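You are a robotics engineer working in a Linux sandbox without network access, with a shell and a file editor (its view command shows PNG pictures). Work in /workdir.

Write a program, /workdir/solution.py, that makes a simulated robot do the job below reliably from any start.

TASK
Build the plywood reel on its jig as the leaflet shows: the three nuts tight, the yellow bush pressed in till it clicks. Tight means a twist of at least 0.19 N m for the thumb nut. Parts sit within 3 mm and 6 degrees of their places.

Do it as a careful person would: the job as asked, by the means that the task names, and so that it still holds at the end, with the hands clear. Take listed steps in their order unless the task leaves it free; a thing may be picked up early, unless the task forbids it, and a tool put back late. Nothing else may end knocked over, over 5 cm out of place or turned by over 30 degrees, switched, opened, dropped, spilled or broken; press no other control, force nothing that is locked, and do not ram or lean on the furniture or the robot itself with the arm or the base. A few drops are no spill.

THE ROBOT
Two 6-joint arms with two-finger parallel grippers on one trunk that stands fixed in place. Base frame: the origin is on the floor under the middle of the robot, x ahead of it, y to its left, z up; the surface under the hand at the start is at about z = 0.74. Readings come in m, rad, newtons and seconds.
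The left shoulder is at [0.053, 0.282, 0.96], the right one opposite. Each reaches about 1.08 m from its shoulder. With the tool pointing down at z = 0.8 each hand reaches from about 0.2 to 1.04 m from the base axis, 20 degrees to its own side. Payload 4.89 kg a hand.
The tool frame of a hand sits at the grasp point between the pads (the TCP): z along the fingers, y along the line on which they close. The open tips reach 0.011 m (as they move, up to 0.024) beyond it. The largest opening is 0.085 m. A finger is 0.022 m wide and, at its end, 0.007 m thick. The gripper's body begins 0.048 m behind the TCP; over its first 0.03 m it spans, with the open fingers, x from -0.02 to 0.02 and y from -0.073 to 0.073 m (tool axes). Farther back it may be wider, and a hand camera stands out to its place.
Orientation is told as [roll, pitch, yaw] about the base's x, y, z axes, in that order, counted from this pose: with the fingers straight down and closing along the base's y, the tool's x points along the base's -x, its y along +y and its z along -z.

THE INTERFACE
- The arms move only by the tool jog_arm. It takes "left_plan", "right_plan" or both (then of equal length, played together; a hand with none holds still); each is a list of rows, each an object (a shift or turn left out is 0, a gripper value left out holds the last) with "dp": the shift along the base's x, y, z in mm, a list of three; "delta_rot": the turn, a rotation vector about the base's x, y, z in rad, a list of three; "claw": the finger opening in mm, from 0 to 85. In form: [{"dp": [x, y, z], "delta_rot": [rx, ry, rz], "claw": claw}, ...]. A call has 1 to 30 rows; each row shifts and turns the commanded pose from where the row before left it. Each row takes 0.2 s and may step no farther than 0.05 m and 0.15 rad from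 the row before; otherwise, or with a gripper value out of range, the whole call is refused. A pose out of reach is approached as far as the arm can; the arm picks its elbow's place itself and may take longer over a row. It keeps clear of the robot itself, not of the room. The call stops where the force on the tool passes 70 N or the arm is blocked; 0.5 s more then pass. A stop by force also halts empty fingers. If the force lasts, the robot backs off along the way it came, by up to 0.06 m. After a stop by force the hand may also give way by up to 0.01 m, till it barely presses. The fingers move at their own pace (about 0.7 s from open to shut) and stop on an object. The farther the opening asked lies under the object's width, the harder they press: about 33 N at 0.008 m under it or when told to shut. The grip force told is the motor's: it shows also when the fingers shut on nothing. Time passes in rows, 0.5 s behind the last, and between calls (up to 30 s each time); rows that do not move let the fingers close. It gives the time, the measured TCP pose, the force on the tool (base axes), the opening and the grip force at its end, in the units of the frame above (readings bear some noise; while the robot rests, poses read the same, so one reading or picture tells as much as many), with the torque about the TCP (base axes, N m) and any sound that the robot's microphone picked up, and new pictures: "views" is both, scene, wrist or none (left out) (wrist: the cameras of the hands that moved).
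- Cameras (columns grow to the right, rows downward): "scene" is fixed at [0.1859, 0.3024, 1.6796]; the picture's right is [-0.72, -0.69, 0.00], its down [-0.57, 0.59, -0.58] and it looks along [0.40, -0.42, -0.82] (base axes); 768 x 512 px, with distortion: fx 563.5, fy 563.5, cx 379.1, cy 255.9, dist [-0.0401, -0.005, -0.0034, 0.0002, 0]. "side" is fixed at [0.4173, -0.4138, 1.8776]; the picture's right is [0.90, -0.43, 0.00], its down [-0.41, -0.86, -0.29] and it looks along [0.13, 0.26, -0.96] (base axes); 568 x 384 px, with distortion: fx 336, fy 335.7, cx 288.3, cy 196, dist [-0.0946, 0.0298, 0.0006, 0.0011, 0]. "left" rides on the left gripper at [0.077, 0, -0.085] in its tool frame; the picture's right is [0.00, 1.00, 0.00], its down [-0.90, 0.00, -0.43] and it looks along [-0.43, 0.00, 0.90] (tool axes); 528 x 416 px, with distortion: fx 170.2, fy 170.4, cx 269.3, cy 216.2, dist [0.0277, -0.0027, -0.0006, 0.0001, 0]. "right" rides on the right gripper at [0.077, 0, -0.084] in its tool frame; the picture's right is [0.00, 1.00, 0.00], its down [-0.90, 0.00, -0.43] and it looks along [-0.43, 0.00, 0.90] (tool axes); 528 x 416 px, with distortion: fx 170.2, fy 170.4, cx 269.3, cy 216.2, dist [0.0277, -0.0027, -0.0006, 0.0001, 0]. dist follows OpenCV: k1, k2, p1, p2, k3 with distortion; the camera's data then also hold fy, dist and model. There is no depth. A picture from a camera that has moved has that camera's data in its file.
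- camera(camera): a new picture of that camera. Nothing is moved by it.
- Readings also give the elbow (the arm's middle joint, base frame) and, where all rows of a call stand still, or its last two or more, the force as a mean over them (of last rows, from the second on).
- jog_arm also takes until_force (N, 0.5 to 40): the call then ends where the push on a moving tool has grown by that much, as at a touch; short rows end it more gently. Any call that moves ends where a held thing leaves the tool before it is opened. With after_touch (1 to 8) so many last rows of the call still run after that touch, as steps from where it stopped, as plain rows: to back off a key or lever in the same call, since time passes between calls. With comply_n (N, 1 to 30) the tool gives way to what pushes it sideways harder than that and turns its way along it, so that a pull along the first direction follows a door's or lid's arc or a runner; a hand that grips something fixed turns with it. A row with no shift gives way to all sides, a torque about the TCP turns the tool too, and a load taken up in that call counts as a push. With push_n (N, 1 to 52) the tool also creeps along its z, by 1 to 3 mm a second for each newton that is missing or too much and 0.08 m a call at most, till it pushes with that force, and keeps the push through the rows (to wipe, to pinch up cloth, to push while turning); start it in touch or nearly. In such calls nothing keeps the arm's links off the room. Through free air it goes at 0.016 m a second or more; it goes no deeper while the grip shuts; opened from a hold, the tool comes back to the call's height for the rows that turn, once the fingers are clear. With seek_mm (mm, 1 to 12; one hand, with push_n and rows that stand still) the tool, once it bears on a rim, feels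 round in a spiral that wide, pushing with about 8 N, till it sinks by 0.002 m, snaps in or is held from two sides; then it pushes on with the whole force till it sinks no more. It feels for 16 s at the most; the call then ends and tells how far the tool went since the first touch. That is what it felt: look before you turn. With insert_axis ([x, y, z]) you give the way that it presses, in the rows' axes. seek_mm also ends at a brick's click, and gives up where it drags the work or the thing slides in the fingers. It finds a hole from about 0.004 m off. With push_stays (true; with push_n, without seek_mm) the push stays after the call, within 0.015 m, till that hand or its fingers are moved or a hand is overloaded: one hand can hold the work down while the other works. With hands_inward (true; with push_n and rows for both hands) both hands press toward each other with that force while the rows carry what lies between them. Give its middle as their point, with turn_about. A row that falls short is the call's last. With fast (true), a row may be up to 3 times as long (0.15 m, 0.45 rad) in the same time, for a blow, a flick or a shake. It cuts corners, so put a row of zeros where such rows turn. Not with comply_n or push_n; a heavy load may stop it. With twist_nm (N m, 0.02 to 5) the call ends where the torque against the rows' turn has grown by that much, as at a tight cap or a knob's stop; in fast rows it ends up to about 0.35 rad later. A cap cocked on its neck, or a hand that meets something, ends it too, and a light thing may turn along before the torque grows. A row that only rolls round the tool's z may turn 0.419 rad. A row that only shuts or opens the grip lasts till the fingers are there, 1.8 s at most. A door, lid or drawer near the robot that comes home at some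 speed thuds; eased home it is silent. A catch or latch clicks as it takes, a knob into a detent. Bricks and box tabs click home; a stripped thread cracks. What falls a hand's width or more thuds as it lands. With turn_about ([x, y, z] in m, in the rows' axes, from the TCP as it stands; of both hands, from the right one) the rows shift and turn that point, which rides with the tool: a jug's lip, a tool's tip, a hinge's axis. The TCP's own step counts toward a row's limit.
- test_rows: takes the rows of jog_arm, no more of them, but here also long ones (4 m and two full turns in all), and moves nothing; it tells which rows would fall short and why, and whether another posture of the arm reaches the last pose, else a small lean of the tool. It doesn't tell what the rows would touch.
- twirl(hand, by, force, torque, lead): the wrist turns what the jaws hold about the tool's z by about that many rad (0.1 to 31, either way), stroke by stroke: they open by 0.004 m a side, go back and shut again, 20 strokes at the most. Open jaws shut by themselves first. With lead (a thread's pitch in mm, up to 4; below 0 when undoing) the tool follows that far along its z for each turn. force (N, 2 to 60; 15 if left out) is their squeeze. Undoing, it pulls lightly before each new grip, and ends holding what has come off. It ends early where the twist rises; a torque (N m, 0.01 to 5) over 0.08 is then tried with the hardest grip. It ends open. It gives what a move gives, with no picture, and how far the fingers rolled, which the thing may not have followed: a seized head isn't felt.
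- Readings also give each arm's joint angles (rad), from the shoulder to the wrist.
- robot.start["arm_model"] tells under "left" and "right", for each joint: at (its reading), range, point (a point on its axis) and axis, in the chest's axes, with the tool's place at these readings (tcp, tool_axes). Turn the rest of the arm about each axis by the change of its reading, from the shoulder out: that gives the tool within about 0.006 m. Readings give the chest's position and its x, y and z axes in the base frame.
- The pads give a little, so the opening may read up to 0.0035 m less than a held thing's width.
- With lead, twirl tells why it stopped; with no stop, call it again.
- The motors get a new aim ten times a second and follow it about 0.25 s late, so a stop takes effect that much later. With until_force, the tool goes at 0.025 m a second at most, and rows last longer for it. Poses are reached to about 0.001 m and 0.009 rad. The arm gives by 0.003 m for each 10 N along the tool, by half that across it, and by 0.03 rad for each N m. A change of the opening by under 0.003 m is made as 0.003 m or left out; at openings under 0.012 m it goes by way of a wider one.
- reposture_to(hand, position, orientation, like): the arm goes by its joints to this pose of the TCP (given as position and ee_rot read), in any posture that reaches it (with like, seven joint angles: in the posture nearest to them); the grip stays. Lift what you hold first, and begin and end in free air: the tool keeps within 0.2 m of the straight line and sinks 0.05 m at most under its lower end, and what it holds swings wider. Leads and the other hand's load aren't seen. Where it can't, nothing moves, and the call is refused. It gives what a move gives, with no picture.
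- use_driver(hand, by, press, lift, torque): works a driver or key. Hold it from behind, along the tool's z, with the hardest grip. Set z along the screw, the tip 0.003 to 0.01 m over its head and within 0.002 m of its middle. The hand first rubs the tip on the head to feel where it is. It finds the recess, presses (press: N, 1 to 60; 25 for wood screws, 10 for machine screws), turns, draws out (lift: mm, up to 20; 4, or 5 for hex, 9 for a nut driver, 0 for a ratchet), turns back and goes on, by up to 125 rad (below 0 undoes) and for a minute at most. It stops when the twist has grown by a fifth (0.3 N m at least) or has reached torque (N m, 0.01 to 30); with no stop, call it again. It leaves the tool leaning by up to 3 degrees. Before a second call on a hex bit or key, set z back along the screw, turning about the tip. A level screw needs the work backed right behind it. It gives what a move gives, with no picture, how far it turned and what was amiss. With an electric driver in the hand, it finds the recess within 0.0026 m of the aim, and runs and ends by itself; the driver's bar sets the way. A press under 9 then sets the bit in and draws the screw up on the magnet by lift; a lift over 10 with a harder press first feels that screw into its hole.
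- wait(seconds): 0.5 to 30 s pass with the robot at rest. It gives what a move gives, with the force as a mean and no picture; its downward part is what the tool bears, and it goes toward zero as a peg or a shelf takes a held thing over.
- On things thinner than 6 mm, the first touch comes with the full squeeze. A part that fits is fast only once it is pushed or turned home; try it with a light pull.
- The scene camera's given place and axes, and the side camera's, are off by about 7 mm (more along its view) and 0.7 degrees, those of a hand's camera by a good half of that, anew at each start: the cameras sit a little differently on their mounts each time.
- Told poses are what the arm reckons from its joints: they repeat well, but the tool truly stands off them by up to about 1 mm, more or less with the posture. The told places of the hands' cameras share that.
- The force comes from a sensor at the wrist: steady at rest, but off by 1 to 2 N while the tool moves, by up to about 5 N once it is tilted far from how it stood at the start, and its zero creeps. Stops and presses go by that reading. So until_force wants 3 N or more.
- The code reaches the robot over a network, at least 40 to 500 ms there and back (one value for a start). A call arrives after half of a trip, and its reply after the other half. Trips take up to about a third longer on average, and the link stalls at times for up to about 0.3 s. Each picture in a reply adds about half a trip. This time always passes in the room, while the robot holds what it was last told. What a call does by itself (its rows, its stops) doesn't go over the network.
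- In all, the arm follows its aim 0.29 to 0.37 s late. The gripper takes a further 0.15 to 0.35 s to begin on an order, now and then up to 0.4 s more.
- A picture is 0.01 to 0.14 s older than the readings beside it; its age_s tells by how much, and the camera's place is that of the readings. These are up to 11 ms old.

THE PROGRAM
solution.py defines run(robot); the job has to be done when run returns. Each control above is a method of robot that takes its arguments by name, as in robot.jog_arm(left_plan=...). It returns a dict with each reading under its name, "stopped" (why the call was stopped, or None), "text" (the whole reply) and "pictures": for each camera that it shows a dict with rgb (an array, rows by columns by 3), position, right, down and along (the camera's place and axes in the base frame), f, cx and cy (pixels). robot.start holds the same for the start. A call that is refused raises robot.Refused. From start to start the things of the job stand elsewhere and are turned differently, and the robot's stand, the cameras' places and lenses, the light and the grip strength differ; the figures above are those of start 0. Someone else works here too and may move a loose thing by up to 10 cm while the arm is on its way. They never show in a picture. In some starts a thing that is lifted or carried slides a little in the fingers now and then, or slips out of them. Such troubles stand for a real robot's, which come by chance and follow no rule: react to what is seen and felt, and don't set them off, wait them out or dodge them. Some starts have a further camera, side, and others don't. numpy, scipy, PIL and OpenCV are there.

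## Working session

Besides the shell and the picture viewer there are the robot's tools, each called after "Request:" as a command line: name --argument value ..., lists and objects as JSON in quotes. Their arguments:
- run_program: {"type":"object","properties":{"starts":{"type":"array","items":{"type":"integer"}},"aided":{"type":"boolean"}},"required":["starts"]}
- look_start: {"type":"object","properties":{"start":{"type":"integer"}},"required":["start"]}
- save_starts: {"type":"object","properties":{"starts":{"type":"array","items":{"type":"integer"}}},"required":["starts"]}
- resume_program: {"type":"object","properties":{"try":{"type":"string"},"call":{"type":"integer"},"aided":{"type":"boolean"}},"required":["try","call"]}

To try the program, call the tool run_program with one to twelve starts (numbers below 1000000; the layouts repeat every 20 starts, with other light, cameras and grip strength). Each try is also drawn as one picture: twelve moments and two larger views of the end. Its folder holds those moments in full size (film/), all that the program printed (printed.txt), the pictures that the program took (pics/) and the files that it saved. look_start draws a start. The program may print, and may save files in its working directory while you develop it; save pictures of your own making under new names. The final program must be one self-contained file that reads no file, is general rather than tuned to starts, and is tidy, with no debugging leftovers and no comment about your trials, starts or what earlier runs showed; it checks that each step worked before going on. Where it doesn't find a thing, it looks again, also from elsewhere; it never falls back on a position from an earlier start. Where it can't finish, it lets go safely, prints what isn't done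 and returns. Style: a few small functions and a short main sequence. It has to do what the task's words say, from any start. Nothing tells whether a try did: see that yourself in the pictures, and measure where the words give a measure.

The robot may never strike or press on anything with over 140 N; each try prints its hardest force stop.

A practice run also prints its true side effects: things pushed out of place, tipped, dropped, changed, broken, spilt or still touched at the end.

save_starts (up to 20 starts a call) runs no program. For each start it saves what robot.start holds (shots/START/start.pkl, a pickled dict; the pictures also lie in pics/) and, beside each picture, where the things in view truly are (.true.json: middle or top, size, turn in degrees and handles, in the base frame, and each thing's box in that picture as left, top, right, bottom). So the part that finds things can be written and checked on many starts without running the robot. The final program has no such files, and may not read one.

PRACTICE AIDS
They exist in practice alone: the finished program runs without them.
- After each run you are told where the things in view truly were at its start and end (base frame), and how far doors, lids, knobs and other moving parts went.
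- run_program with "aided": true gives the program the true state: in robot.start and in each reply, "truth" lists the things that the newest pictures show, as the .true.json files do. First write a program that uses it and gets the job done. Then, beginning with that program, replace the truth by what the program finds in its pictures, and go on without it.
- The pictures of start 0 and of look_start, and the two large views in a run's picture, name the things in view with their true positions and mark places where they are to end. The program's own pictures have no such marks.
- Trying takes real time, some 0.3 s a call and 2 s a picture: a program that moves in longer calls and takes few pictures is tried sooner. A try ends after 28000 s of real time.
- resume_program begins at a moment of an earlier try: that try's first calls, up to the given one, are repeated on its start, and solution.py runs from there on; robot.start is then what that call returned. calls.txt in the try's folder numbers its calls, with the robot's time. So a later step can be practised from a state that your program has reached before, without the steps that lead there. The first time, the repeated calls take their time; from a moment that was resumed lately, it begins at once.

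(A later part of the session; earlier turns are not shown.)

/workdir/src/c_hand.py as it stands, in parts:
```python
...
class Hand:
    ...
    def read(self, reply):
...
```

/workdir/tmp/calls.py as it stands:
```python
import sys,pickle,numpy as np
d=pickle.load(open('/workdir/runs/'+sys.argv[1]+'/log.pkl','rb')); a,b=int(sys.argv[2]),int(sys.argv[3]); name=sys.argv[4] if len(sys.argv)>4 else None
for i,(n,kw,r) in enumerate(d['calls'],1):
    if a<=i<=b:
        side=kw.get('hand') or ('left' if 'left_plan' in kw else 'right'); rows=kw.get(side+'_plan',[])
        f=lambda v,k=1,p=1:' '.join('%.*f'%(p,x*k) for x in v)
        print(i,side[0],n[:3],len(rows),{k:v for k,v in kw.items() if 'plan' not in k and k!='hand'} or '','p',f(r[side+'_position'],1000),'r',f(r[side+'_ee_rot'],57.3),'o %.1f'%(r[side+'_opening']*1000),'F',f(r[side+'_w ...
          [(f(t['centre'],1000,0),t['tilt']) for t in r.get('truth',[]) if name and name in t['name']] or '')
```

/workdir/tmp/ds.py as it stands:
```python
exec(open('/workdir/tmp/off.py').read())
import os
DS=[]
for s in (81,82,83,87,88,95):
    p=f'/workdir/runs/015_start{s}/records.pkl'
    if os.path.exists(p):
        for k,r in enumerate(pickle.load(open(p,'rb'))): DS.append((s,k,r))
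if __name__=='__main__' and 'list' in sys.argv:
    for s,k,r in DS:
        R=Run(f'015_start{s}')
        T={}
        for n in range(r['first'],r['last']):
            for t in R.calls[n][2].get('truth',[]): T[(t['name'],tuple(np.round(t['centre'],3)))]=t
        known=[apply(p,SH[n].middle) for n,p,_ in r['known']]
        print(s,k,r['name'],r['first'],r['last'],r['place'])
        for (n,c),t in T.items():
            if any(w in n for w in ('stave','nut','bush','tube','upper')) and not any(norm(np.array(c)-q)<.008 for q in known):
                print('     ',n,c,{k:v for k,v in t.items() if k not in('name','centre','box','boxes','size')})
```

Request:
run_program --starts '[112,113,114,115,116,117,118,119,120,121,122,123]' --aided true

```text
start 112: the program ran to its end; ended at 1463 s after 425 calls; force stops 0; side effects: none; picture: runs/018_start112/film.png
truly, at the start (base frame, m): barrel stave middle [0.573, 0.295, 0.796], turned 0.0 degrees; barrel stave middle [0.573, 0.195, 0.796], turned 0.0 degrees; barrel stave middle [0.635, 0.295, 0.796], turned 0.0 degrees; barrel stave middle [0.635, 0.195, 0.796], turned 0.0 degrees; barrel stave middle [0.697, 0.295, 0.796], turned 0.0 degrees; barrel stave middle [0.697, 0.195, 0.796], turned 0.0 degrees; arbor tube middle [0.521, 0.314, 0.79], turned 177.0 degrees; upper reel flange middle [0.683, -0.398, 0.759], turned -109.0 degrees; thumb nut middle [0.444, -0.186, 0.75], turned 42.0 degrees; thumb nut middle [0.463, -0.086, 0.75], turned 67.0 degrees; thumb nut middle [0.483, -0.317, 0.75], turned 118.0 degrees; arbor bush middle [0.492, 0.163, 0.752], turned 90.0 degrees; lower reel flange middle [0.625, -0.05, 0.818], turned -90.0 degrees
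truly, at the end (base frame, m): barrel stave middle [0.567, -0.018, 0.806], turned 151.0 degrees; barrel stave middle [0.682, -0.018, 0.806], turned 30.0 degrees; barrel stave middle [0.625, 0.016, 0.806], turned 91.0 degrees; barrel stave middle [0.625, -0.117, 0.806], turned -90.0 degrees; barrel stave middle [0.567, -0.083, 0.806], turned -150.0 degrees; barrel stave middle [0.682, -0.083, 0.806], turned -30.0 degrees; arbor tube middle [0.625, -0.051, 0.806], turned 175.0 degrees; upper reel flange middle [0.625, -0.051, 0.869], turned -90.0 degrees; thumb nut middle [0.68, -0.051, 0.878], turned 1.0 degrees; thumb nut middle [0.597, -0.098, 0.878], turned 41.0 degrees; thumb nut middle [0.598, -0.003, 0.878], turned 110.0 degrees; arbor bush middle [0.625, -0.051, 0.886], turned 89.0 degrees
The reel is built.
retries 0 real 2685 s

start 113: the program ran to its end; ended at 1774 s after 530 calls; force stops 0; side effects: none; picture: runs/018_start113/film.png
truly, at the start (base frame, m): barrel stave middle [0.573, 0.295, 0.796], turned 0.0 degrees; barrel stave middle [0.573, 0.195, 0.796], turned 0.0 degrees; barrel stave middle [0.635, 0.295, 0.796], turned 0.0 degrees; barrel stave middle [0.635, 0.195, 0.796], turned 0.0 degrees; barrel stave middle [0.697, 0.295, 0.796], turned 0.0 degrees; barrel stave middle [0.697, 0.195, 0.796], turned 0.0 degrees; arbor tube middle [0.58, 0.114, 0.79], turned -54.0 degrees; upper reel flange middle [0.785, -0.421, 0.759], turned 177.0 degrees; thumb nut middle [0.461, -0.036, 0.75], turned 13.0 degrees; thumb nut middle [0.549, -0.231, 0.75], turned 129.0 degrees; thumb nut middle [0.601, -0.202, 0.751], turned 90.0 degrees; arbor bush middle [0.493, 0.227, 0.752], turned -170.0 degrees; lower reel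 flange middle [0.625, -0.05, 0.818], turned -90.0 degrees
truly, at the end (base frame, m): barrel stave middle [0.624, 0.017, 0.806], turned 91.0 degrees; barrel stave middle [0.682, -0.016, 0.806], turned 31.0 degrees; barrel stave middle [0.567, -0.016, 0.806], turned 150.0 degrees; barrel stave middle [0.624, -0.115, 0.806], turned -91.0 degrees; barrel stave middle [0.567, -0.083, 0.806], turned -150.0 degrees; barrel stave middle [0.682, -0.082, 0.806], turned -30.0 degrees; arbor tube middle [0.625, -0.05, 0.806], turned -7.0 degrees; upper reel flange middle [0.624, -0.05, 0.869], turned 150.0 degrees; thumb nut middle [0.597, -0.097, 0.878], turned 28.0 degrees; thumb nut middle [0.68, -0.05, 0.878], turned 98.0 degrees; thumb nut middle [0.597, -0.002, 0.878], turned -3.0 degrees; arbor bush middle [0.624, -0.05, 0.887], turned -168.0 degrees
RETRY 168 the stave slipped out of the fingers
RETRY 287 the upper flange is not where it was
The reel is built.
retries 2 real 3208 s

start 114: the program ran to its end; ended at 1800 s after 492 calls; force stops 0; side effects: none; picture: runs/018_start114/film.png
truly, at the start (base frame, m): barrel stave middle [0.573, 0.195, 0.796], turned 0.0 degrees; barrel stave middle [0.573, 0.095, 0.796], turned 0.0 degrees; barrel stave middle [0.635, 0.195, 0.796], turned 0.0 degrees; barrel stave middle [0.635, 0.095, 0.796], turned 0.0 degrees; barrel stave middle [0.697, 0.195, 0.796], turned 0.0 degrees; barrel stave middle [0.697, 0.095, 0.796], turned 0.0 degrees; arbor tube middle [0.464, 0.244, 0.79], turned 101.0 degrees; upper reel flange middle [0.647, -0.574, 0.759], turned 4.0 degrees; thumb nut middle [0.449, -0.108, 0.75], turned 63.0 degrees; thumb nut middle [0.484, -0.343, 0.75], turned -70.0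 degrees; thumb nut middle [0.727, -0.33, 0.75], turned 137.0 degrees; arbor bush middle [0.593, 0.01, 0.752], turned 173.0 degrees; lower reel flange middle [0.625, -0.15, 0.818], turned -90.0 degrees; leaflet middle [0.949, -0.127, 0.873], turned -106.0 degrees
truly, at the end (base frame, m): barrel stave middle [0.567, -0.117, 0.806], turned 151.0 degrees; barrel stave middle [0.681, -0.117, 0.806], turned 30.0 degrees; barrel stave middle [0.624, -0.084, 0.806], turned 90.0 degrees; barrel stave middle [0.624, -0.216, 0.806], turned -90.0 degrees; barrel stave middle [0.567, -0.183, 0.806], turned -150.0 degrees; barrel stave middle [0.682, -0.183, 0.806], turned -29.0 degrees; arbor tube middle [0.624, -0.15, 0.806], turned 99.0 degrees; upper reel flange middle [0.625, -0.149, 0.869], turned 30.0 degrees; thumb nut middle [0.597, -0.198, 0.878], turned 24.0 degrees; thumb nut middle [0.597, -0.102, 0.878], turned -143.0 degrees; thumb nut middle [0.679, -0.15, 0.878], turned 103.0 degrees; arbor bush middle [0.625, -0.149, 0.886], turned -108.0 degrees
RETRY 364 a nut does not come tight
The reel is built.
retries 1 real 3179 s

start 115: the program ran to its end; ended at 1401 s after 421 calls; force stops 0; side effects: none; picture: runs/018_start115/film.png
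truly, at the start (base frame, m): barrel stave middle [0.723, 0.295, 0.796], turned 0.0 degrees; barrel stave middle [0.723, 0.195, 0.796], turned 0.0 degrees; barrel stave middle [0.785, 0.295, 0.796], turned 0.0 degrees; barrel stave middle [0.785, 0.195, 0.796], turned 0.0 degrees; barrel stave middle [0.847, 0.295, 0.796], turned 0.0 degrees; barrel stave middle [0.847, 0.195, 0.796], turned 0.0 degrees; arbor tube middle [0.791, 0.107, 0.79], turned -66.0 degrees; upper reel flange middle [0.841, -0.334, 0.759], turned -171.0 degrees; thumb nut middle [0.6, -0.085, 0.75], turned -176.0 degrees; thumb nut middle [0.637, -0.273, 0.75], turned 64.0 degrees; thumb nut middle [0.657, -0.359, 0.75], turned 10.0 degrees; arbor bush middle [0.637, 0.343, 0.752], turned 178.0 degrees; lower reel flange middle [0.775, -0.05, 0.818], turned -90.0 degrees
truly, at the end (base frame, m): barrel stave middle [0.717, -0.017, 0.806], turned 151.0 degrees; barrel stave middle [0.832, -0.083, 0.806], turned -30.0 degrees; barrel stave middle [0.774, 0.016, 0.806], turned 90.0 degrees; barrel stave middle [0.832, -0.017, 0.806], turned 31.0 degrees; barrel stave middle [0.717, -0.082, 0.806], turned -150.0 degrees; barrel stave middle [0.774, -0.116, 0.806], turned -90.0 degrees; arbor tube middle [0.775, -0.05, 0.806], turned -65.0 degrees; upper reel flange middle [0.774, -0.049, 0.869], turned 150.0 degrees; thumb nut middle [0.747, -0.097, 0.878], turned 145.0 degrees; thumb nut middle [0.83, -0.05, 0.878], turned 50.0 degrees; thumb nut middle [0.747, -0.002, 0.878], turned -43.0 degrees; arbor bush middle [0.774, -0.049, 0.886], turned 179.0 degrees
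The reel is built.
retries 0 real 2660 s

start 116: the program ran to its end; ended at 1349 s after 414 calls; force stops 0; side effects: none; picture: runs/018_start116/film.png
truly, at the start (base frame, m): barrel stave middle [0.673, 0.295, 0.796], turned 0.0 degrees; barrel stave middle [0.673, 0.195, 0.796], turned 0.0 degrees; barrel stave middle [0.735, 0.295, 0.796], turned 0.0 degrees; barrel stave middle [0.735, 0.195, 0.796], turned 0.0 degrees; barrel stave middle [0.797, 0.295, 0.796], turned 0.0 degrees; barrel stave middle [0.797, 0.195, 0.796], turned 0.0 degrees; arbor tube middle [0.594, 0.204, 0.79], turned -144.0 degrees; upper reel flange middle [0.672, -0.426, 0.759], turned 172.0 degrees; thumb nut middle [0.561, -0.137, 0.75], turned -167.0 degrees; thumb nut middle [0.565, -0.089, 0.75], turned -120.0 degrees; thumb nut middle [0.639, -0.22, 0.75], turned -32.0 degrees; arbor bush middle [0.586, 0.112, 0.752], turned -174.0 degrees; lower reel flange middle [0.725, -0.05, 0.818], turned -90.0 degrees; leaflet middle [1.01, 0.014, 0.873], turned -78.0 degrees
truly, at the end (base frame, m): barrel stave middle [0.668, -0.017, 0.806], turned 150.0 degrees; barrel stave middle [0.782, -0.017, 0.806], turned 30.0 degrees; barrel stave middle [0.724, 0.016, 0.806], turned 90.0 degrees; barrel stave middle [0.724, -0.117, 0.806], turned -89.0 degrees; barrel stave middle [0.668, -0.083, 0.806], turned -150.0 degrees; barrel stave middle [0.782, -0.084, 0.806], turned -31.0 degrees; arbor tube middle [0.725, -0.05, 0.806], turned -144.0 degrees; upper reel flange middle [0.725, -0.051, 0.869], turned 151.0 degrees; thumb nut middle [0.78, -0.05, 0.878], turned -156.0 degrees; thumb nut middle [0.698, -0.098, 0.878], turned -125.0 degrees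; thumb nut middle [0.697, -0.003, 0.878], turned -106.0 degrees; arbor bush middle [0.725, -0.051, 0.887], turned -114.0 degrees
The reel is built.
retries 0 real 2404 s

start 117: the program ran to its end; ended at 1460 s after 422 calls; force stops 0; side effects: none; picture: runs/018_start117/film.png
truly, at the start (base frame, m): barrel stave middle [0.573, 0.295, 0.796], turned 0.0 degrees; barrel stave middle [0.573, 0.195, 0.796], turned 0.0 degrees; barrel stave middle [0.635, 0.295, 0.796], turned 0.0 degrees; barrel stave middle [0.635, 0.195, 0.796], turned 0.0 degrees; barrel stave middle [0.697, 0.295, 0.796], turned 0.0 degrees; barrel stave middle [0.697, 0.195, 0.796], turned 0.0 degrees; arbor tube middle [0.569, 0.398, 0.79], turned -136.0 degrees; upper reel flange middle [0.652, -0.432, 0.759], turned 100.0 degrees; thumb nut middle [0.45, -0.102, 0.75], turned -113.0 degrees; thumb nut middle [0.623, -0.211, 0.75], turned -78.0 degrees; thumb nut middle [0.429, -0.465, 0.75], turned -110.0 degrees; arbor bush middle [0.769, 0.156, 0.752], turned -42.0 degrees; lower reel flange middle [0.625, -0.05, 0.818], turned -90.0 degrees; leaflet middle [0.96, -0.144, 0.873], turned -81.0 degrees
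truly, at the end (base frame, m): barrel stave middle [0.568, -0.016, 0.806], turned 150.0 degrees; barrel stave middle [0.683, -0.017, 0.806], turned 30.0 degrees; barrel stave middle [0.626, 0.017, 0.806], turned 90.0 degrees; barrel stave middle [0.626, -0.116, 0.806], turned -91.0 degrees; barrel stave middle [0.568, -0.082, 0.806], turned -151.0 degrees; barrel stave middle [0.683, -0.083, 0.806], turned -31.0 degrees; arbor tube middle [0.626, -0.05, 0.806], turned -136.0 degrees; upper reel flange middle [0.626, -0.05, 0.869], turned 149.0 degrees; thumb nut middle [0.681, -0.05, 0.878], turned 176.0 degrees; thumb nut middle [0.598, -0.097, 0.878], turned 122.0 degrees; thumb nut middle [0.598, -0.002, 0.878], turned -165.0 degrees; arbor bush middle [0.626, -0.05, 0.886], turned -42.0 degrees
The reel is built.
retries 0 real 2801 s

start 118: the program ran to its end; ended at 1046 s after 385 calls; force stops 0; side effects: none; picture: runs/018_start118/film.png
truly, at the start (base frame, m): barrel stave middle [0.623, 0.345, 0.796], turned 0.0 degrees; barrel stave middle [0.623, 0.245, 0.796], turned 0.0 degrees; barrel stave middle [0.685, 0.345, 0.796], turned 0.0 degrees; barrel stave middle [0.685, 0.245, 0.796], turned 0.0 degrees; barrel stave middle [0.747, 0.345, 0.796], turned 0.0 degrees; barrel stave middle [0.747, 0.245, 0.796], turned 0.0 degrees; arbor tube middle [0.537, 0.338, 0.79], turned 42.0 degrees; upper reel flange middle [0.719, -0.434, 0.759], turned 12.0 degrees; thumb nut middle [0.645, -0.182, 0.75], turned 3.0 degrees; thumb nut middle [0.617, -0.25, 0.75], turned -158.0 degrees; thumb nut middle [0.502, 0.051, 0.75], turned -99.0 degrees; arbor bush middle [0.599, 0.168, 0.752], turned -25.0 degrees; lower reel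 flange middle [0.675, 0.0, 0.818], turned -90.0 degrees; leaflet middle [0.993, -0.077, 0.873], turned -88.0 degrees
truly, at the end (base frame, m): barrel stave middle [0.676, 0.066, 0.806], turned 89.0 degrees; barrel stave middle [0.733, 0.032, 0.806], turned 30.0 degrees; barrel stave middle [0.805, 0.231, 0.751], turned 180.0 degrees; barrel stave middle [0.675, -0.066, 0.806], turned -90.0 degrees; barrel stave middle [0.617, -0.033, 0.806], turned -150.0 degrees; barrel stave middle [0.732, -0.034, 0.806], turned -31.0 degrees; arbor tube middle [0.675, 0.0, 0.806], turned 43.0 degrees; upper reel flange middle [0.719, -0.434, 0.759], turned 12.0 degrees; thumb nut middle [0.645, -0.182, 0.75], turned 3.0 degrees; thumb nut middle [0.617, -0.25, 0.75], turned -158.0 degrees; thumb nut middle [0.502, 0.051, 0.75], turned -99.0 degrees; arbor bush middle [0.599, 0.168, 0.752], turned -25.0 degrees
RETRY 211 the stave slipped out of the fingers
RETRY 268 no stave is found that a hand can take to its place
RETRY 306 no stave is found that a hand can take to its place
RETRY 344 no stave is found that a hand can take to its place
RETRY 382 no stave is found that a hand can take to its place
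Stopped: no stave is found that a hand can take to its place
Not done: mount stave 6, inspect stave 6, mount upper flange, mount nut 1, mount nut 2, mount nut 3, tighten nut 1, tighten nut 2, tighten nut 3, mount bush, press bush
retries 5 real 1490 s

start 119: the program ran to its end; ended at 1348 s after 418 calls; force stops 0; side effects: none; picture: runs/018_start119/film.png
truly, at the start (base frame, m): barrel stave middle [0.623, 0.345, 0.796], turned 0.0 degrees; barrel stave middle [0.623, 0.245, 0.796], turned 0.0 degrees; barrel stave middle [0.685, 0.345, 0.796], turned 0.0 degrees; barrel stave middle [0.685, 0.245, 0.796], turned 0.0 degrees; barrel stave middle [0.747, 0.345, 0.796], turned 0.0 degrees; barrel stave middle [0.747, 0.245, 0.796], turned 0.0 degrees; arbor tube middle [0.515, 0.044, 0.79], turned -56.0 degrees; upper reel flange middle [0.745, -0.34, 0.759], turned -77.0 degrees; thumb nut middle [0.514, -0.151, 0.75], turned 40.0 degrees; thumb nut middle [0.549, -0.295, 0.75], turned -64.0 degrees; thumb nut middle [0.506, -0.216, 0.75], turned -50.0 degrees; arbor bush middle [0.608, 0.434, 0.752], turned -20.0 degrees; lower reel flange middle [0.675, 0.0, 0.818], turned -90.0 degrees
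truly, at the end (base frame, m): barrel stave middle [0.618, 0.032, 0.806], turned 151.0 degrees; barrel stave middle [0.733, 0.033, 0.806], turned 30.0 degrees; barrel stave middle [0.675, 0.066, 0.806], turned 91.0 degrees; barrel stave middle [0.676, -0.066, 0.806], turned -90.0 degrees; barrel stave middle [0.618, -0.034, 0.806], turned -150.0 degrees; barrel stave middle [0.733, -0.033, 0.806], turned -30.0 degrees; arbor tube middle [0.676, 0.0, 0.806], turned -60.0 degrees; upper reel flange middle [0.677, 0.0, 0.869], turned -90.0 degrees; thumb nut middle [0.731, 0.0, 0.878], turned -8.0 degrees; thumb nut middle [0.648, -0.048, 0.878], turned -82.0 degrees; thumb nut middle [0.648, 0.047, 0.878], turned -69.0 degrees; arbor bush middle [0.677, 0.0, 0.886], turned 39.0 degrees
The reel is built.
retries 0 real 2361 s

start 120: the program ran to its end; ended at 1487 s after 455 calls; force stops 0; side effects: none; picture: runs/018_start120/film.png
truly, at the start (base frame, m): barrel stave middle [0.623, 0.195, 0.796], turned 0.0 degrees; barrel stave middle [0.623, 0.095, 0.796], turned 0.0 degrees; barrel stave middle [0.685, 0.195, 0.796], turned 0.0 degrees; barrel stave middle [0.685, 0.095, 0.796], turned 0.0 degrees; barrel stave middle [0.747, 0.195, 0.796], turned 0.0 degrees; barrel stave middle [0.747, 0.095, 0.796], turned 0.0 degrees; arbor tube middle [0.518, 0.24, 0.79], turned 137.0 degrees; upper reel flange middle [0.763, -0.527, 0.759], turned -179.0 degrees; thumb nut middle [0.562, -0.368, 0.75], turned 157.0 degrees; thumb nut middle [0.633, -0.359, 0.75], turned -23.0 degrees; thumb nut middle [0.502, -0.405, 0.75], turned -139.0 degrees; arbor bush middle [0.525, 0.066, 0.752], turned -97.0 degrees; lower reel flange middle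 [0.675, -0.15, 0.818], turned -90.0 degrees; leaflet middle [1.021, -0.23, 0.873], turned -88.0 degrees
truly, at the end (base frame, m): barrel stave middle [0.617, -0.117, 0.806], turned 150.0 degrees; barrel stave middle [0.731, -0.117, 0.806], turned 31.0 degrees; barrel stave middle [0.675, -0.085, 0.806], turned 90.0 degrees; barrel stave middle [0.674, -0.217, 0.806], turned -89.0 degrees; barrel stave middle [0.617, -0.184, 0.806], turned -151.0 degrees; barrel stave middle [0.732, -0.184, 0.806], turned -30.0 degrees; arbor tube middle [0.675, -0.151, 0.806], turned 138.0 degrees; upper reel flange middle [0.674, -0.15, 0.869], turned 150.0 degrees; thumb nut middle [0.729, -0.151, 0.878], turned 147.0 degrees; thumb nut middle [0.647, -0.103, 0.878], turned -70.0 degrees; thumb nut middle [0.647, -0.198, 0.878], turned 160.0 degrees; arbor bush middle [0.674, -0.15, 0.886], turned -98.0 degrees
RETRY 262 the nut is not where it was
The reel is built.
retries 1 real 2757 s

start 121: the program did not end by itself; ended at 985 s after 450 calls; force stops 0; side effects: none; picture: runs/018_start121/film.png
truly, at the start (base frame, m): barrel stave middle [0.523, 0.295, 0.796], turned 0.0 degrees; barrel stave middle [0.523, 0.195, 0.796], turned 0.0 degrees; barrel stave middle [0.585, 0.295, 0.796], turned 0.0 degrees; barrel stave middle [0.585, 0.195, 0.796], turned 0.0 degrees; barrel stave middle [0.647, 0.295, 0.796], turned 0.0 degrees; barrel stave middle [0.647, 0.195, 0.796], turned 0.0 degrees; arbor tube middle [0.457, 0.322, 0.79], turned 95.0 degrees; upper reel flange middle [0.618, -0.342, 0.759], turned -83.0 degrees; thumb nut middle [0.744, -0.099, 0.75], turned 106.0 degrees; thumb nut middle [0.426, -0.403, 0.75], turned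 -2.0 degrees; thumb nut middle [0.404, -0.211, 0.75], turned 87.0 degrees; arbor bush middle [0.469, 0.19, 0.752], turned 42.0 degrees; lower reel flange middle [0.575, -0.05, 0.818], turned -90.0 degrees; leaflet middle [0.918, -0.073, 0.873], turned -91.0 degrees
truly, at the end (base frame, m): barrel stave middle [0.517, -0.016, 0.806], turned 150.0 degrees; barrel stave middle [0.632, -0.017, 0.806], turned 29.0 degrees; barrel stave middle [0.575, 0.017, 0.806], turned 90.0 degrees; barrel stave middle [0.574, -0.116, 0.806], turned -89.0 degrees; barrel stave middle [0.518, -0.082, 0.806], turned -151.0 degrees; barrel stave middle [0.632, -0.083, 0.806], turned -30.0 degrees; arbor tube middle [0.575, -0.049, 0.806], turned 100.0 degrees; upper reel flange middle [0.575, -0.05, 0.869], turned -90.0 degrees; thumb nut middle [0.541, -0.249, 0.753], turned -151.0 degrees; thumb nut middle [0.547, -0.002, 0.884], turned -1.0 degrees; thumb nut middle [0.63, -0.049, 0.884], turned 84.0 degrees; arbor bush middle [0.469, 0.19, 0.752], turned 42.0 degrees; lower reel flange middle [0.575, -0.049, 0.818], turned -90.0 degrees; leaflet middle [0.918, -0.073, 0.873], turned -91.0 degrees
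RETRY 301 the nut slipped out of the fingers
RETRY 348 the nut slipped out of the fingers

start 122: the program ran to its end; ended at 1442 s after 442 calls; force stops 0; side effects: none; picture: runs/018_start122/film.png
truly, at the start (base frame, m): barrel stave middle [0.623, 0.395, 0.796], turned 0.0 degrees; barrel stave middle [0.623, 0.295, 0.796], turned 0.0 degrees; barrel stave middle [0.685, 0.395, 0.796], turned 0.0 degrees; barrel stave middle [0.685, 0.295, 0.796], turned 0.0 degrees; barrel stave middle [0.747, 0.395, 0.796], turned 0.0 degrees; barrel stave middle [0.747, 0.295, 0.796], turned 0.0 degrees; arbor tube middle [0.501, 0.133, 0.79], turned 174.0 degrees; upper reel flange middle [0.729, -0.297, 0.759], turned 176.0 degrees; thumb nut middle [0.509, -0.086, 0.75], turned -109.0 degrees; thumb nut middle [0.549, -0.307, 0.75], turned 0.0 degrees; thumb nut middle [0.625, -0.125, 0.75], turned 44.0 degrees; arbor bush middle [0.803, 0.413, 0.752], turned 12.0 degrees; lower reel flange middle [0.675, 0.05, 0.818], turned -90.0 degrees
truly, at the end (base frame, m): barrel stave middle [0.618, 0.083, 0.806], turned 150.0 degrees; barrel stave middle [0.733, 0.083, 0.806], turned 30.0 degrees; barrel stave middle [0.675, 0.115, 0.806], turned 90.0 degrees; barrel stave middle [0.675, -0.017, 0.806], turned -91.0 degrees; barrel stave middle [0.618, 0.017, 0.806], turned -150.0 degrees; barrel stave middle [0.732, 0.017, 0.806], turned -30.0 degrees; arbor tube middle [0.675, 0.05, 0.806], turned 174.0 degrees; upper reel flange middle [0.675, 0.05, 0.869], turned 150.0 degrees; thumb nut middle [0.73, 0.05, 0.878], turned -120.0 degrees; thumb nut middle [0.648, 0.097, 0.878], turned -23.0 degrees; thumb nut middle [0.648, 0.002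, 0.878], turned -89.0 degrees; arbor bush middle [0.675, 0.05, 0.886], turned 11.0 degrees
The reel is built.
retries 0 real 2728 s

start 123: the program ran to its end; ended at 1469 s after 437 calls; force stops 0; side effects: none; picture: runs/018_start123/film.png
truly, at the start (base frame, m): barrel stave middle [0.573, 0.345, 0.796], turned 0.0 degrees; barrel stave middle [0.573, 0.245, 0.796], turned 0.0 degrees; barrel stave middle [0.635, 0.345, 0.796], turned 0.0 degrees; barrel stave middle [0.635, 0.245, 0.796], turned 0.0 degrees; barrel stave middle [0.697, 0.345, 0.796], turned 0.0 degrees; barrel stave middle [0.697, 0.245, 0.796], turned 0.0 degrees; arbor tube middle [0.456, 0.291, 0.79], turned -171.0 degrees; upper reel flange middle [0.642, -0.336, 0.759], turned -80.0 degrees; thumb nut middle [0.565, -0.157, 0.75], turned 153.0 degrees; thumb nut middle [0.446, -0.004, 0.75], turned 141.0 degrees; thumb nut middle [0.458, -0.157, 0.75], turned 179.0 degrees; arbor bush middle [0.773, 0.245, 0.752], turned -127.0 degrees; lower reel flange middle [0.625, 0.0, 0.818], turned -90.0 degrees
truly, at the end (base frame, m): barrel stave middle [0.567, 0.032, 0.806], turned 151.0 degrees; barrel stave middle [0.683, 0.033, 0.806], turned 30.0 degrees; barrel stave middle [0.625, 0.066, 0.806], turned 90.0 degrees; barrel stave middle [0.626, -0.067, 0.806], turned -90.0 degrees; barrel stave middle [0.568, -0.034, 0.806], turned -150.0 degrees; barrel stave middle [0.683, -0.034, 0.806], turned -30.0 degrees; arbor tube middle [0.625, -0.001, 0.806], turned -171.0 degrees; upper reel flange middle [0.626, -0.001, 0.869], turned -90.0 degrees; thumb nut middle [0.598, 0.047, 0.878], turned 42.0 degrees; thumb nut middle [0.598, -0.049, 0.878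], turned 145.0 degrees; thumb nut middle [0.68, -0.001, 0.878], turned 147.0 degrees; arbor bush middle [0.626, -0.001, 0.887], turned -126.0 degrees
The reel is built.
retries 0 real 2718 s
```

```bash
cd /workdir; ls -la runs/018_start121 | head -12; tail -3 runs/018_start121/calls.txt | cut -c1-200; cat runs/018_start121/printed.txt | tail -3; grep -v "still there\|align\|found\|base " runs/018_start121/log.txt | cut -c1-150 | awk -F'[# ]' '$2>=296' | grep -v "confirm.*0\.[789].$\|lowered False"; cut -c1-110 tmp/o015
```

```text
total 1728
drwxr-xr-x  4 agent agent    4096 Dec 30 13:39 .
drwxr-xr-x 67 agent agent    4096 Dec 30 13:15 ..
-rw-r--r--  1 agent agent    8840 Jan  1  1970 calls.txt
drwxr-xr-x  2 agent agent    4096 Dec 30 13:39 film
-rw-r--r--  1 agent agent 1641225 Jan  1  1970 film.png
-rw-r--r--  1 agent agent   10752 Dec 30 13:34 log.txt
drwxr-xr-x  2 agent agent   12288 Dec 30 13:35 pics
-rw-r--r--  1 agent agent      90 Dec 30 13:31 printed.txt
-rw-r--r--  1 agent agent   71109 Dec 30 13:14 solution.py
448 981.5 s jog_arm
449 984.0 s jog_arm
450 985.0 s jog_arm
RETRY 301 the nut slipped out of the fingers
RETRY 348 the nut slipped out of the fingers
#299 t606 gripped nut right 24.40 <0.5 -0.2 0.3|-0.2 -0.0 0.3>
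#301 t610 RETRY the nut slipped out of the fingers
#329 t658 best fit nut [0.529 -0.232 0.749] 5.73 0.46 0.67
#340 t698 best fit nut [0.529 -0.231 0.749] 4.03 0.72 0.94
#340 t698 STEP mount nut 3
#340 t698 pick right nut 3.57 24.50 <527.7 -231.5 767.6|-0.4 -4.1 29.1> <546.4 -98.6 903.0|0.0 -0.0 15.0>
#346 t722 confirm nut <0.2 -0.5 -0.0|0.6 0.2 -0.0> 0.69
#347 t724 gripped nut right 24.40 <1.4 0.2 -0.3|-0.1 -0.5 -0.0>
#348 t726 RETRY the nut slipped out of the fingers
#376 t773 best fit nut [0.545 -0.248 0.753] 157.44 0.34 0.44
#387 t809 best fit nut [0.543 -0.249 0.753] 169.59 0.43 0.53
#413 t871 best fit nut [0.543 -0.249 0.753] 172.68 0.42 0.51
#424 t923 best fit nut [0.542 -0.251 0.751] 163.49 0.47 0.57
tmp/both.sh: line 3:  6423 Killed                     python3 $f 1 "$@" > tmp/o1 2>&1
tmp/both.sh: line 3:  6422 Killed                     python3 $f 0 "$@" > tmp/o0 2>&1
015 (81, 0) stave err    2mm   1deg q 0.88 | err    1mm   1deg q 0.82 51s
015 (81, 1) stave err    1mm   1deg q 0.82 | err    1mm   1deg q 0.81 51s
015 (82, 0) stave err    1mm   0deg q 0.80 | err    1mm   0deg q 0.83 130s
015 (82, 1) stave err    2mm   0deg q 0.81 | err    1mm   0deg q 0.82 119s
```

```bash
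cd /workdir && f() { grep -v "still there\|align\|found\|base " runs/018_start$1/log.txt | cut -c1-170 | awk -F'[# ]' -v a=$2 -v b=$3 '$2>=a && $2<=b' | grep -v "confirm.*0\.[789].$\|lowered False\|STEP"; }; f 118 209 270; grep leaflet runs/018_start118/log.txt | tail -1; python3 tmp/calls.py 018_start118 268 268 stave | sed 's/.*\[(/[(/'; echo; f 114 355 410; echo; f 120 258 263; f 113 280 288; grep -h pressed runs/018*/log.txt | cut -c1-90 | awk '/snap/' 
```

```text
#210 t469 gripped stave left 11.30 <-0.1 -0.2 0.4|-0.2 -0.3 0.4>
#211 t472 RETRY the stave slipped out of the fingers
#237 t521 best fit stave [0.805 0.231 0.751] 90.11 0.75 0.90
#250 t580 best fit stave [0.804 0.231 0.751] 90.24 0.73 0.87
#250 t580 pick left stave 4.08 11 <624.5 344.4 829.8|0.1 0.0 -90.3> <674.8 69.3 845.0|0.0 -0.0 -0.1>
#257 t619 gripped stave left 11.30 <-0.5 -0.1 0.7|-0.2 0.1 -0.1>
#261 t629 in hand stave <0.7 0.6 -0.4|-0.1 0.5 -1.5> 0.54 0.45 [0.0 -1.5]
#268 t640 confirm stave <-0.0 0.4 0.3|-0.0 0.1 -0.5> 0.65
#268 t640 plan_move stave [0.804 0.231 0.751] 0 0
#50 t116 leaflet 1.67 <898.0 -82.0 0.0|0.0 0.0 2.0>
[('676 66 806', 0), ('733 32 806', 0), ('805 231 751', 90), ('675 -66 806', 0), ('617 -33 806', 0), ('732 -34 806', 0)]

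#360 t1309 twirled it turns too hard, or the strokes slip, at about 0.28 N m <679.4 -148.9 893.9|33.3 176.9 -0.3> None (fingers rolled: 8.866 strokes: 7 stopped: it turns
#364 t1319 RETRY a nut does not come tight
#391 t1376 best fit nut [0.678 -0.148 0.878] 1.15 0.56 0.82
#402 t1425 best fit nut [0.678 -0.148 0.878] 1.34 0.54 0.79
#409 t1512 twirled the twist at the wrist rose to the torque asked for <679.5 -149.4 896.2|31.1 177.3 0.0> None (fingers rolled: 3.368 strokes: 6)

#259 t536 pick right nut 1.34 24.50 <632.4 -359.6 768.7|-0.0 -0.0 0.3> <730.4 -151.9 903.0|-0.0 -0.0 -0.1>
#262 t542 confirm nut <-0.6 1.0 -0.0|0.0 0.0 -0.0> 0.04
#262 t542 RETRY the nut is not where it was
#284 t624 pick right upper flange 1.89 35 <785.6 -420.6 784.7|-0.1 -0.2 26.8> <625.1 -50.3 895.0|0.0 -0.0 -0.0>
#287 t632 confirm upper flange <3.2 0.5 0.8|-0.0 -0.0 -1.4> 0.07
#287 t632 RETRY the upper flange is not where it was
#419 t1450 pressed 29 29.30 <0.4 0.1 1.2|0.0 -0.2 0.2> ( snap) None
#524 t1763 pressed 29 29.86 <0.3 0.0 0.4|-0.0 -0.2 -0.2> (thud snap) None
#486 t1787 pressed 29 29.58 <-0.3 -0.4 -0.4|0.2 -0.4 -0.1> (snap ) None
#415 t1389 pressed 29 28.88 <-0.4 0.1 -0.0|-0.1 -0.4 -0.1> ( snap) None
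#408 t1338 pressed 29 30.37 <0.0 -0.1 -0.0|-0.0 -0.2 -0.1> ( snap) None
#416 t1448 pressed 29 27.22 <0.2 1.2 1.5|0.3 -0.2 -0.2> ( snap) None
#412 t1337 pressed 29 28.49 <0.1 -0.1 1.7|0.2 -0.5 0.3> (snap ) None
#449 t1476 pressed 29 30.18 <0.0 0.1 0.2|0.0 -0.1 0.1> ( snap) None
#436 t1431 pressed 18 19.18 <0.3 0.5 1.1|-0.1 -0.2 -0.2> (snap ) None
#431 t1458 pressed 29 29.08 <-0.2 -0.3 2.7|0.1 -0.2 -0.3> ( snap) None
```

```bash
cd /workdir && (dmesg 2>/dev/null | grep -i "killed process" | tail -4; cat /sys/fs/cgroup/memory.events 2>/dev/null; free -m); ls runs/018_start121/pics | tail -8; ls runs/018_start121/pics | wc -l; python3 - <<'E'
import json,glob
f=sorted(glob.glob('/workdir/runs/018_start121/pics/*.json'))[-1]; print(f, open(f).read()[:600])
E
python3 tmp/ds.py list | grep -i "nut\|bush" | cut -c1-120 | head -30
```

```text
               total        used        free      shared  buff/cache   available
Mem:            3984         370        3502          13         342        3614
Swap:              0           0           0
493_right.json
493_right.png
495_right.json
495_right.png
497_right.json
497_right.png
499_right.json
499_right.png
308
/workdir/runs/018_start121/pics/499_right.json {"position": [0.559, 0.0297, 1.135], "right": [0.3904, 0.9207, -0.0012], "down": [0.8302, -0.3515, 0.4325], "along": [0.3978, -0.1699, -0.9016], "f": 170.2, "cx": 269.3, "cy": 216.2, "fy": 170.4, "dist": [0.0277, -0.0027, -0.0006, 0.0001, 0], "model": "radial", "age_s": 0.033}
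82 2 nut 270 307 [ 0.68 -0.04  0.86]
      thumb nut (np.float64(0.696), np.float64(-0.007), np.float64(0.878)) {'yaw': 18.0, 'tilt': 0, 'foot_top_z': [0.868
82 3 nut 321 356 [0.58 0.01 0.86]
      thumb nut (np.float64(0.597), np.float64(0.031), np.float64(0.878)) {'yaw': -113.0, 'tilt': 0, 'foot_top_z': [0.86
      thumb nut (np.float64(0.696), np.float64(-0.007), np.float64(0.878)) {'yaw': 18.0, 'tilt': 0, 'foot_top_z': [0.868
82 4 nut 368 405 [ 0.6  -0.15  0.86]
      thumb nut (np.float64(0.597), np.float64(0.031), np.float64(0.878)) {'yaw': -113.0, 'tilt': 0, 'foot_top_z': [0.86
      thumb nut (np.float64(1.001), np.float64(-0.503), np.float64(0.753)) {'yaw': -50.0, 'tilt': 90, 'foot_top_z': [0.7
      thumb nut (np.float64(0.696), np.float64(-0.007), np.float64(0.878)) {'yaw': 18.0, 'tilt': 0, 'foot_top_z': [0.868
82 5 bush 418 453 [0.78 0.35 0.87]
      thumb nut (np.float64(0.597), np.float64(0.031), np.float64(0.878)) {'yaw': -113.0, 'tilt': 0, 'foot_top_z': [0.86
      thumb nut (np.float64(1.001), np.float64(-0.503), np.float64(0.753)) {'yaw': -50.0, 'tilt': 90, 'foot_top_z': [0.7
      thumb nut (np.float64(0.696), np.float64(-0.007), np.float64(0.878)) {'yaw': 18.0, 'tilt': 0, 'foot_top_z': [0.868
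      arbor bush (np.float64(0.841), np.float64(0.408), np.float64(0.752)) {'yaw': -138.0, 'tilt': 180, 'foot_top_z': [0
83 4 bush 350 385 [0.7  0.12 0.87]
      arbor bush (np.float64(0.644), np.float64(0.026), np.float64(0.774)) {'yaw': -124.0, 'tilt': 0, 'foot_top_z': [0.7
      thumb nut (np.float64(0.666), np.float64(-0.357), np.float64(0.753)) {'yaw': -126.0, 'tilt': 90, 'foot_top_z': [0.
87 7 nut 435 472 [ 0.61 -0.36  0.86]
87 8 nut 483 520 [ 0.57 -0.44  0.86]
87 9 bush 534 571 [0.86 0.11 0.87]
```

```bash
cd /workdir; wc -l src/*; ls runs | tail -20
```

```text
  176 src/a_geometry.py
  332 src/b_vision.py
  158 src/c_hand.py
  305 src/d_cell.py
  121 src/e_plans.py
  286 src/f_steps.py
   58 src/z_dev.py
 1436 total
017_start104
017_start105
017_start106
017_start107
017_start108
017_start109
017_start110
017_start111
018_start112
018_start113
018_start114
018_start115
018_start116
018_start117
018_start118
018_start119
018_start120
018_start121
018_start122
018_start123
```

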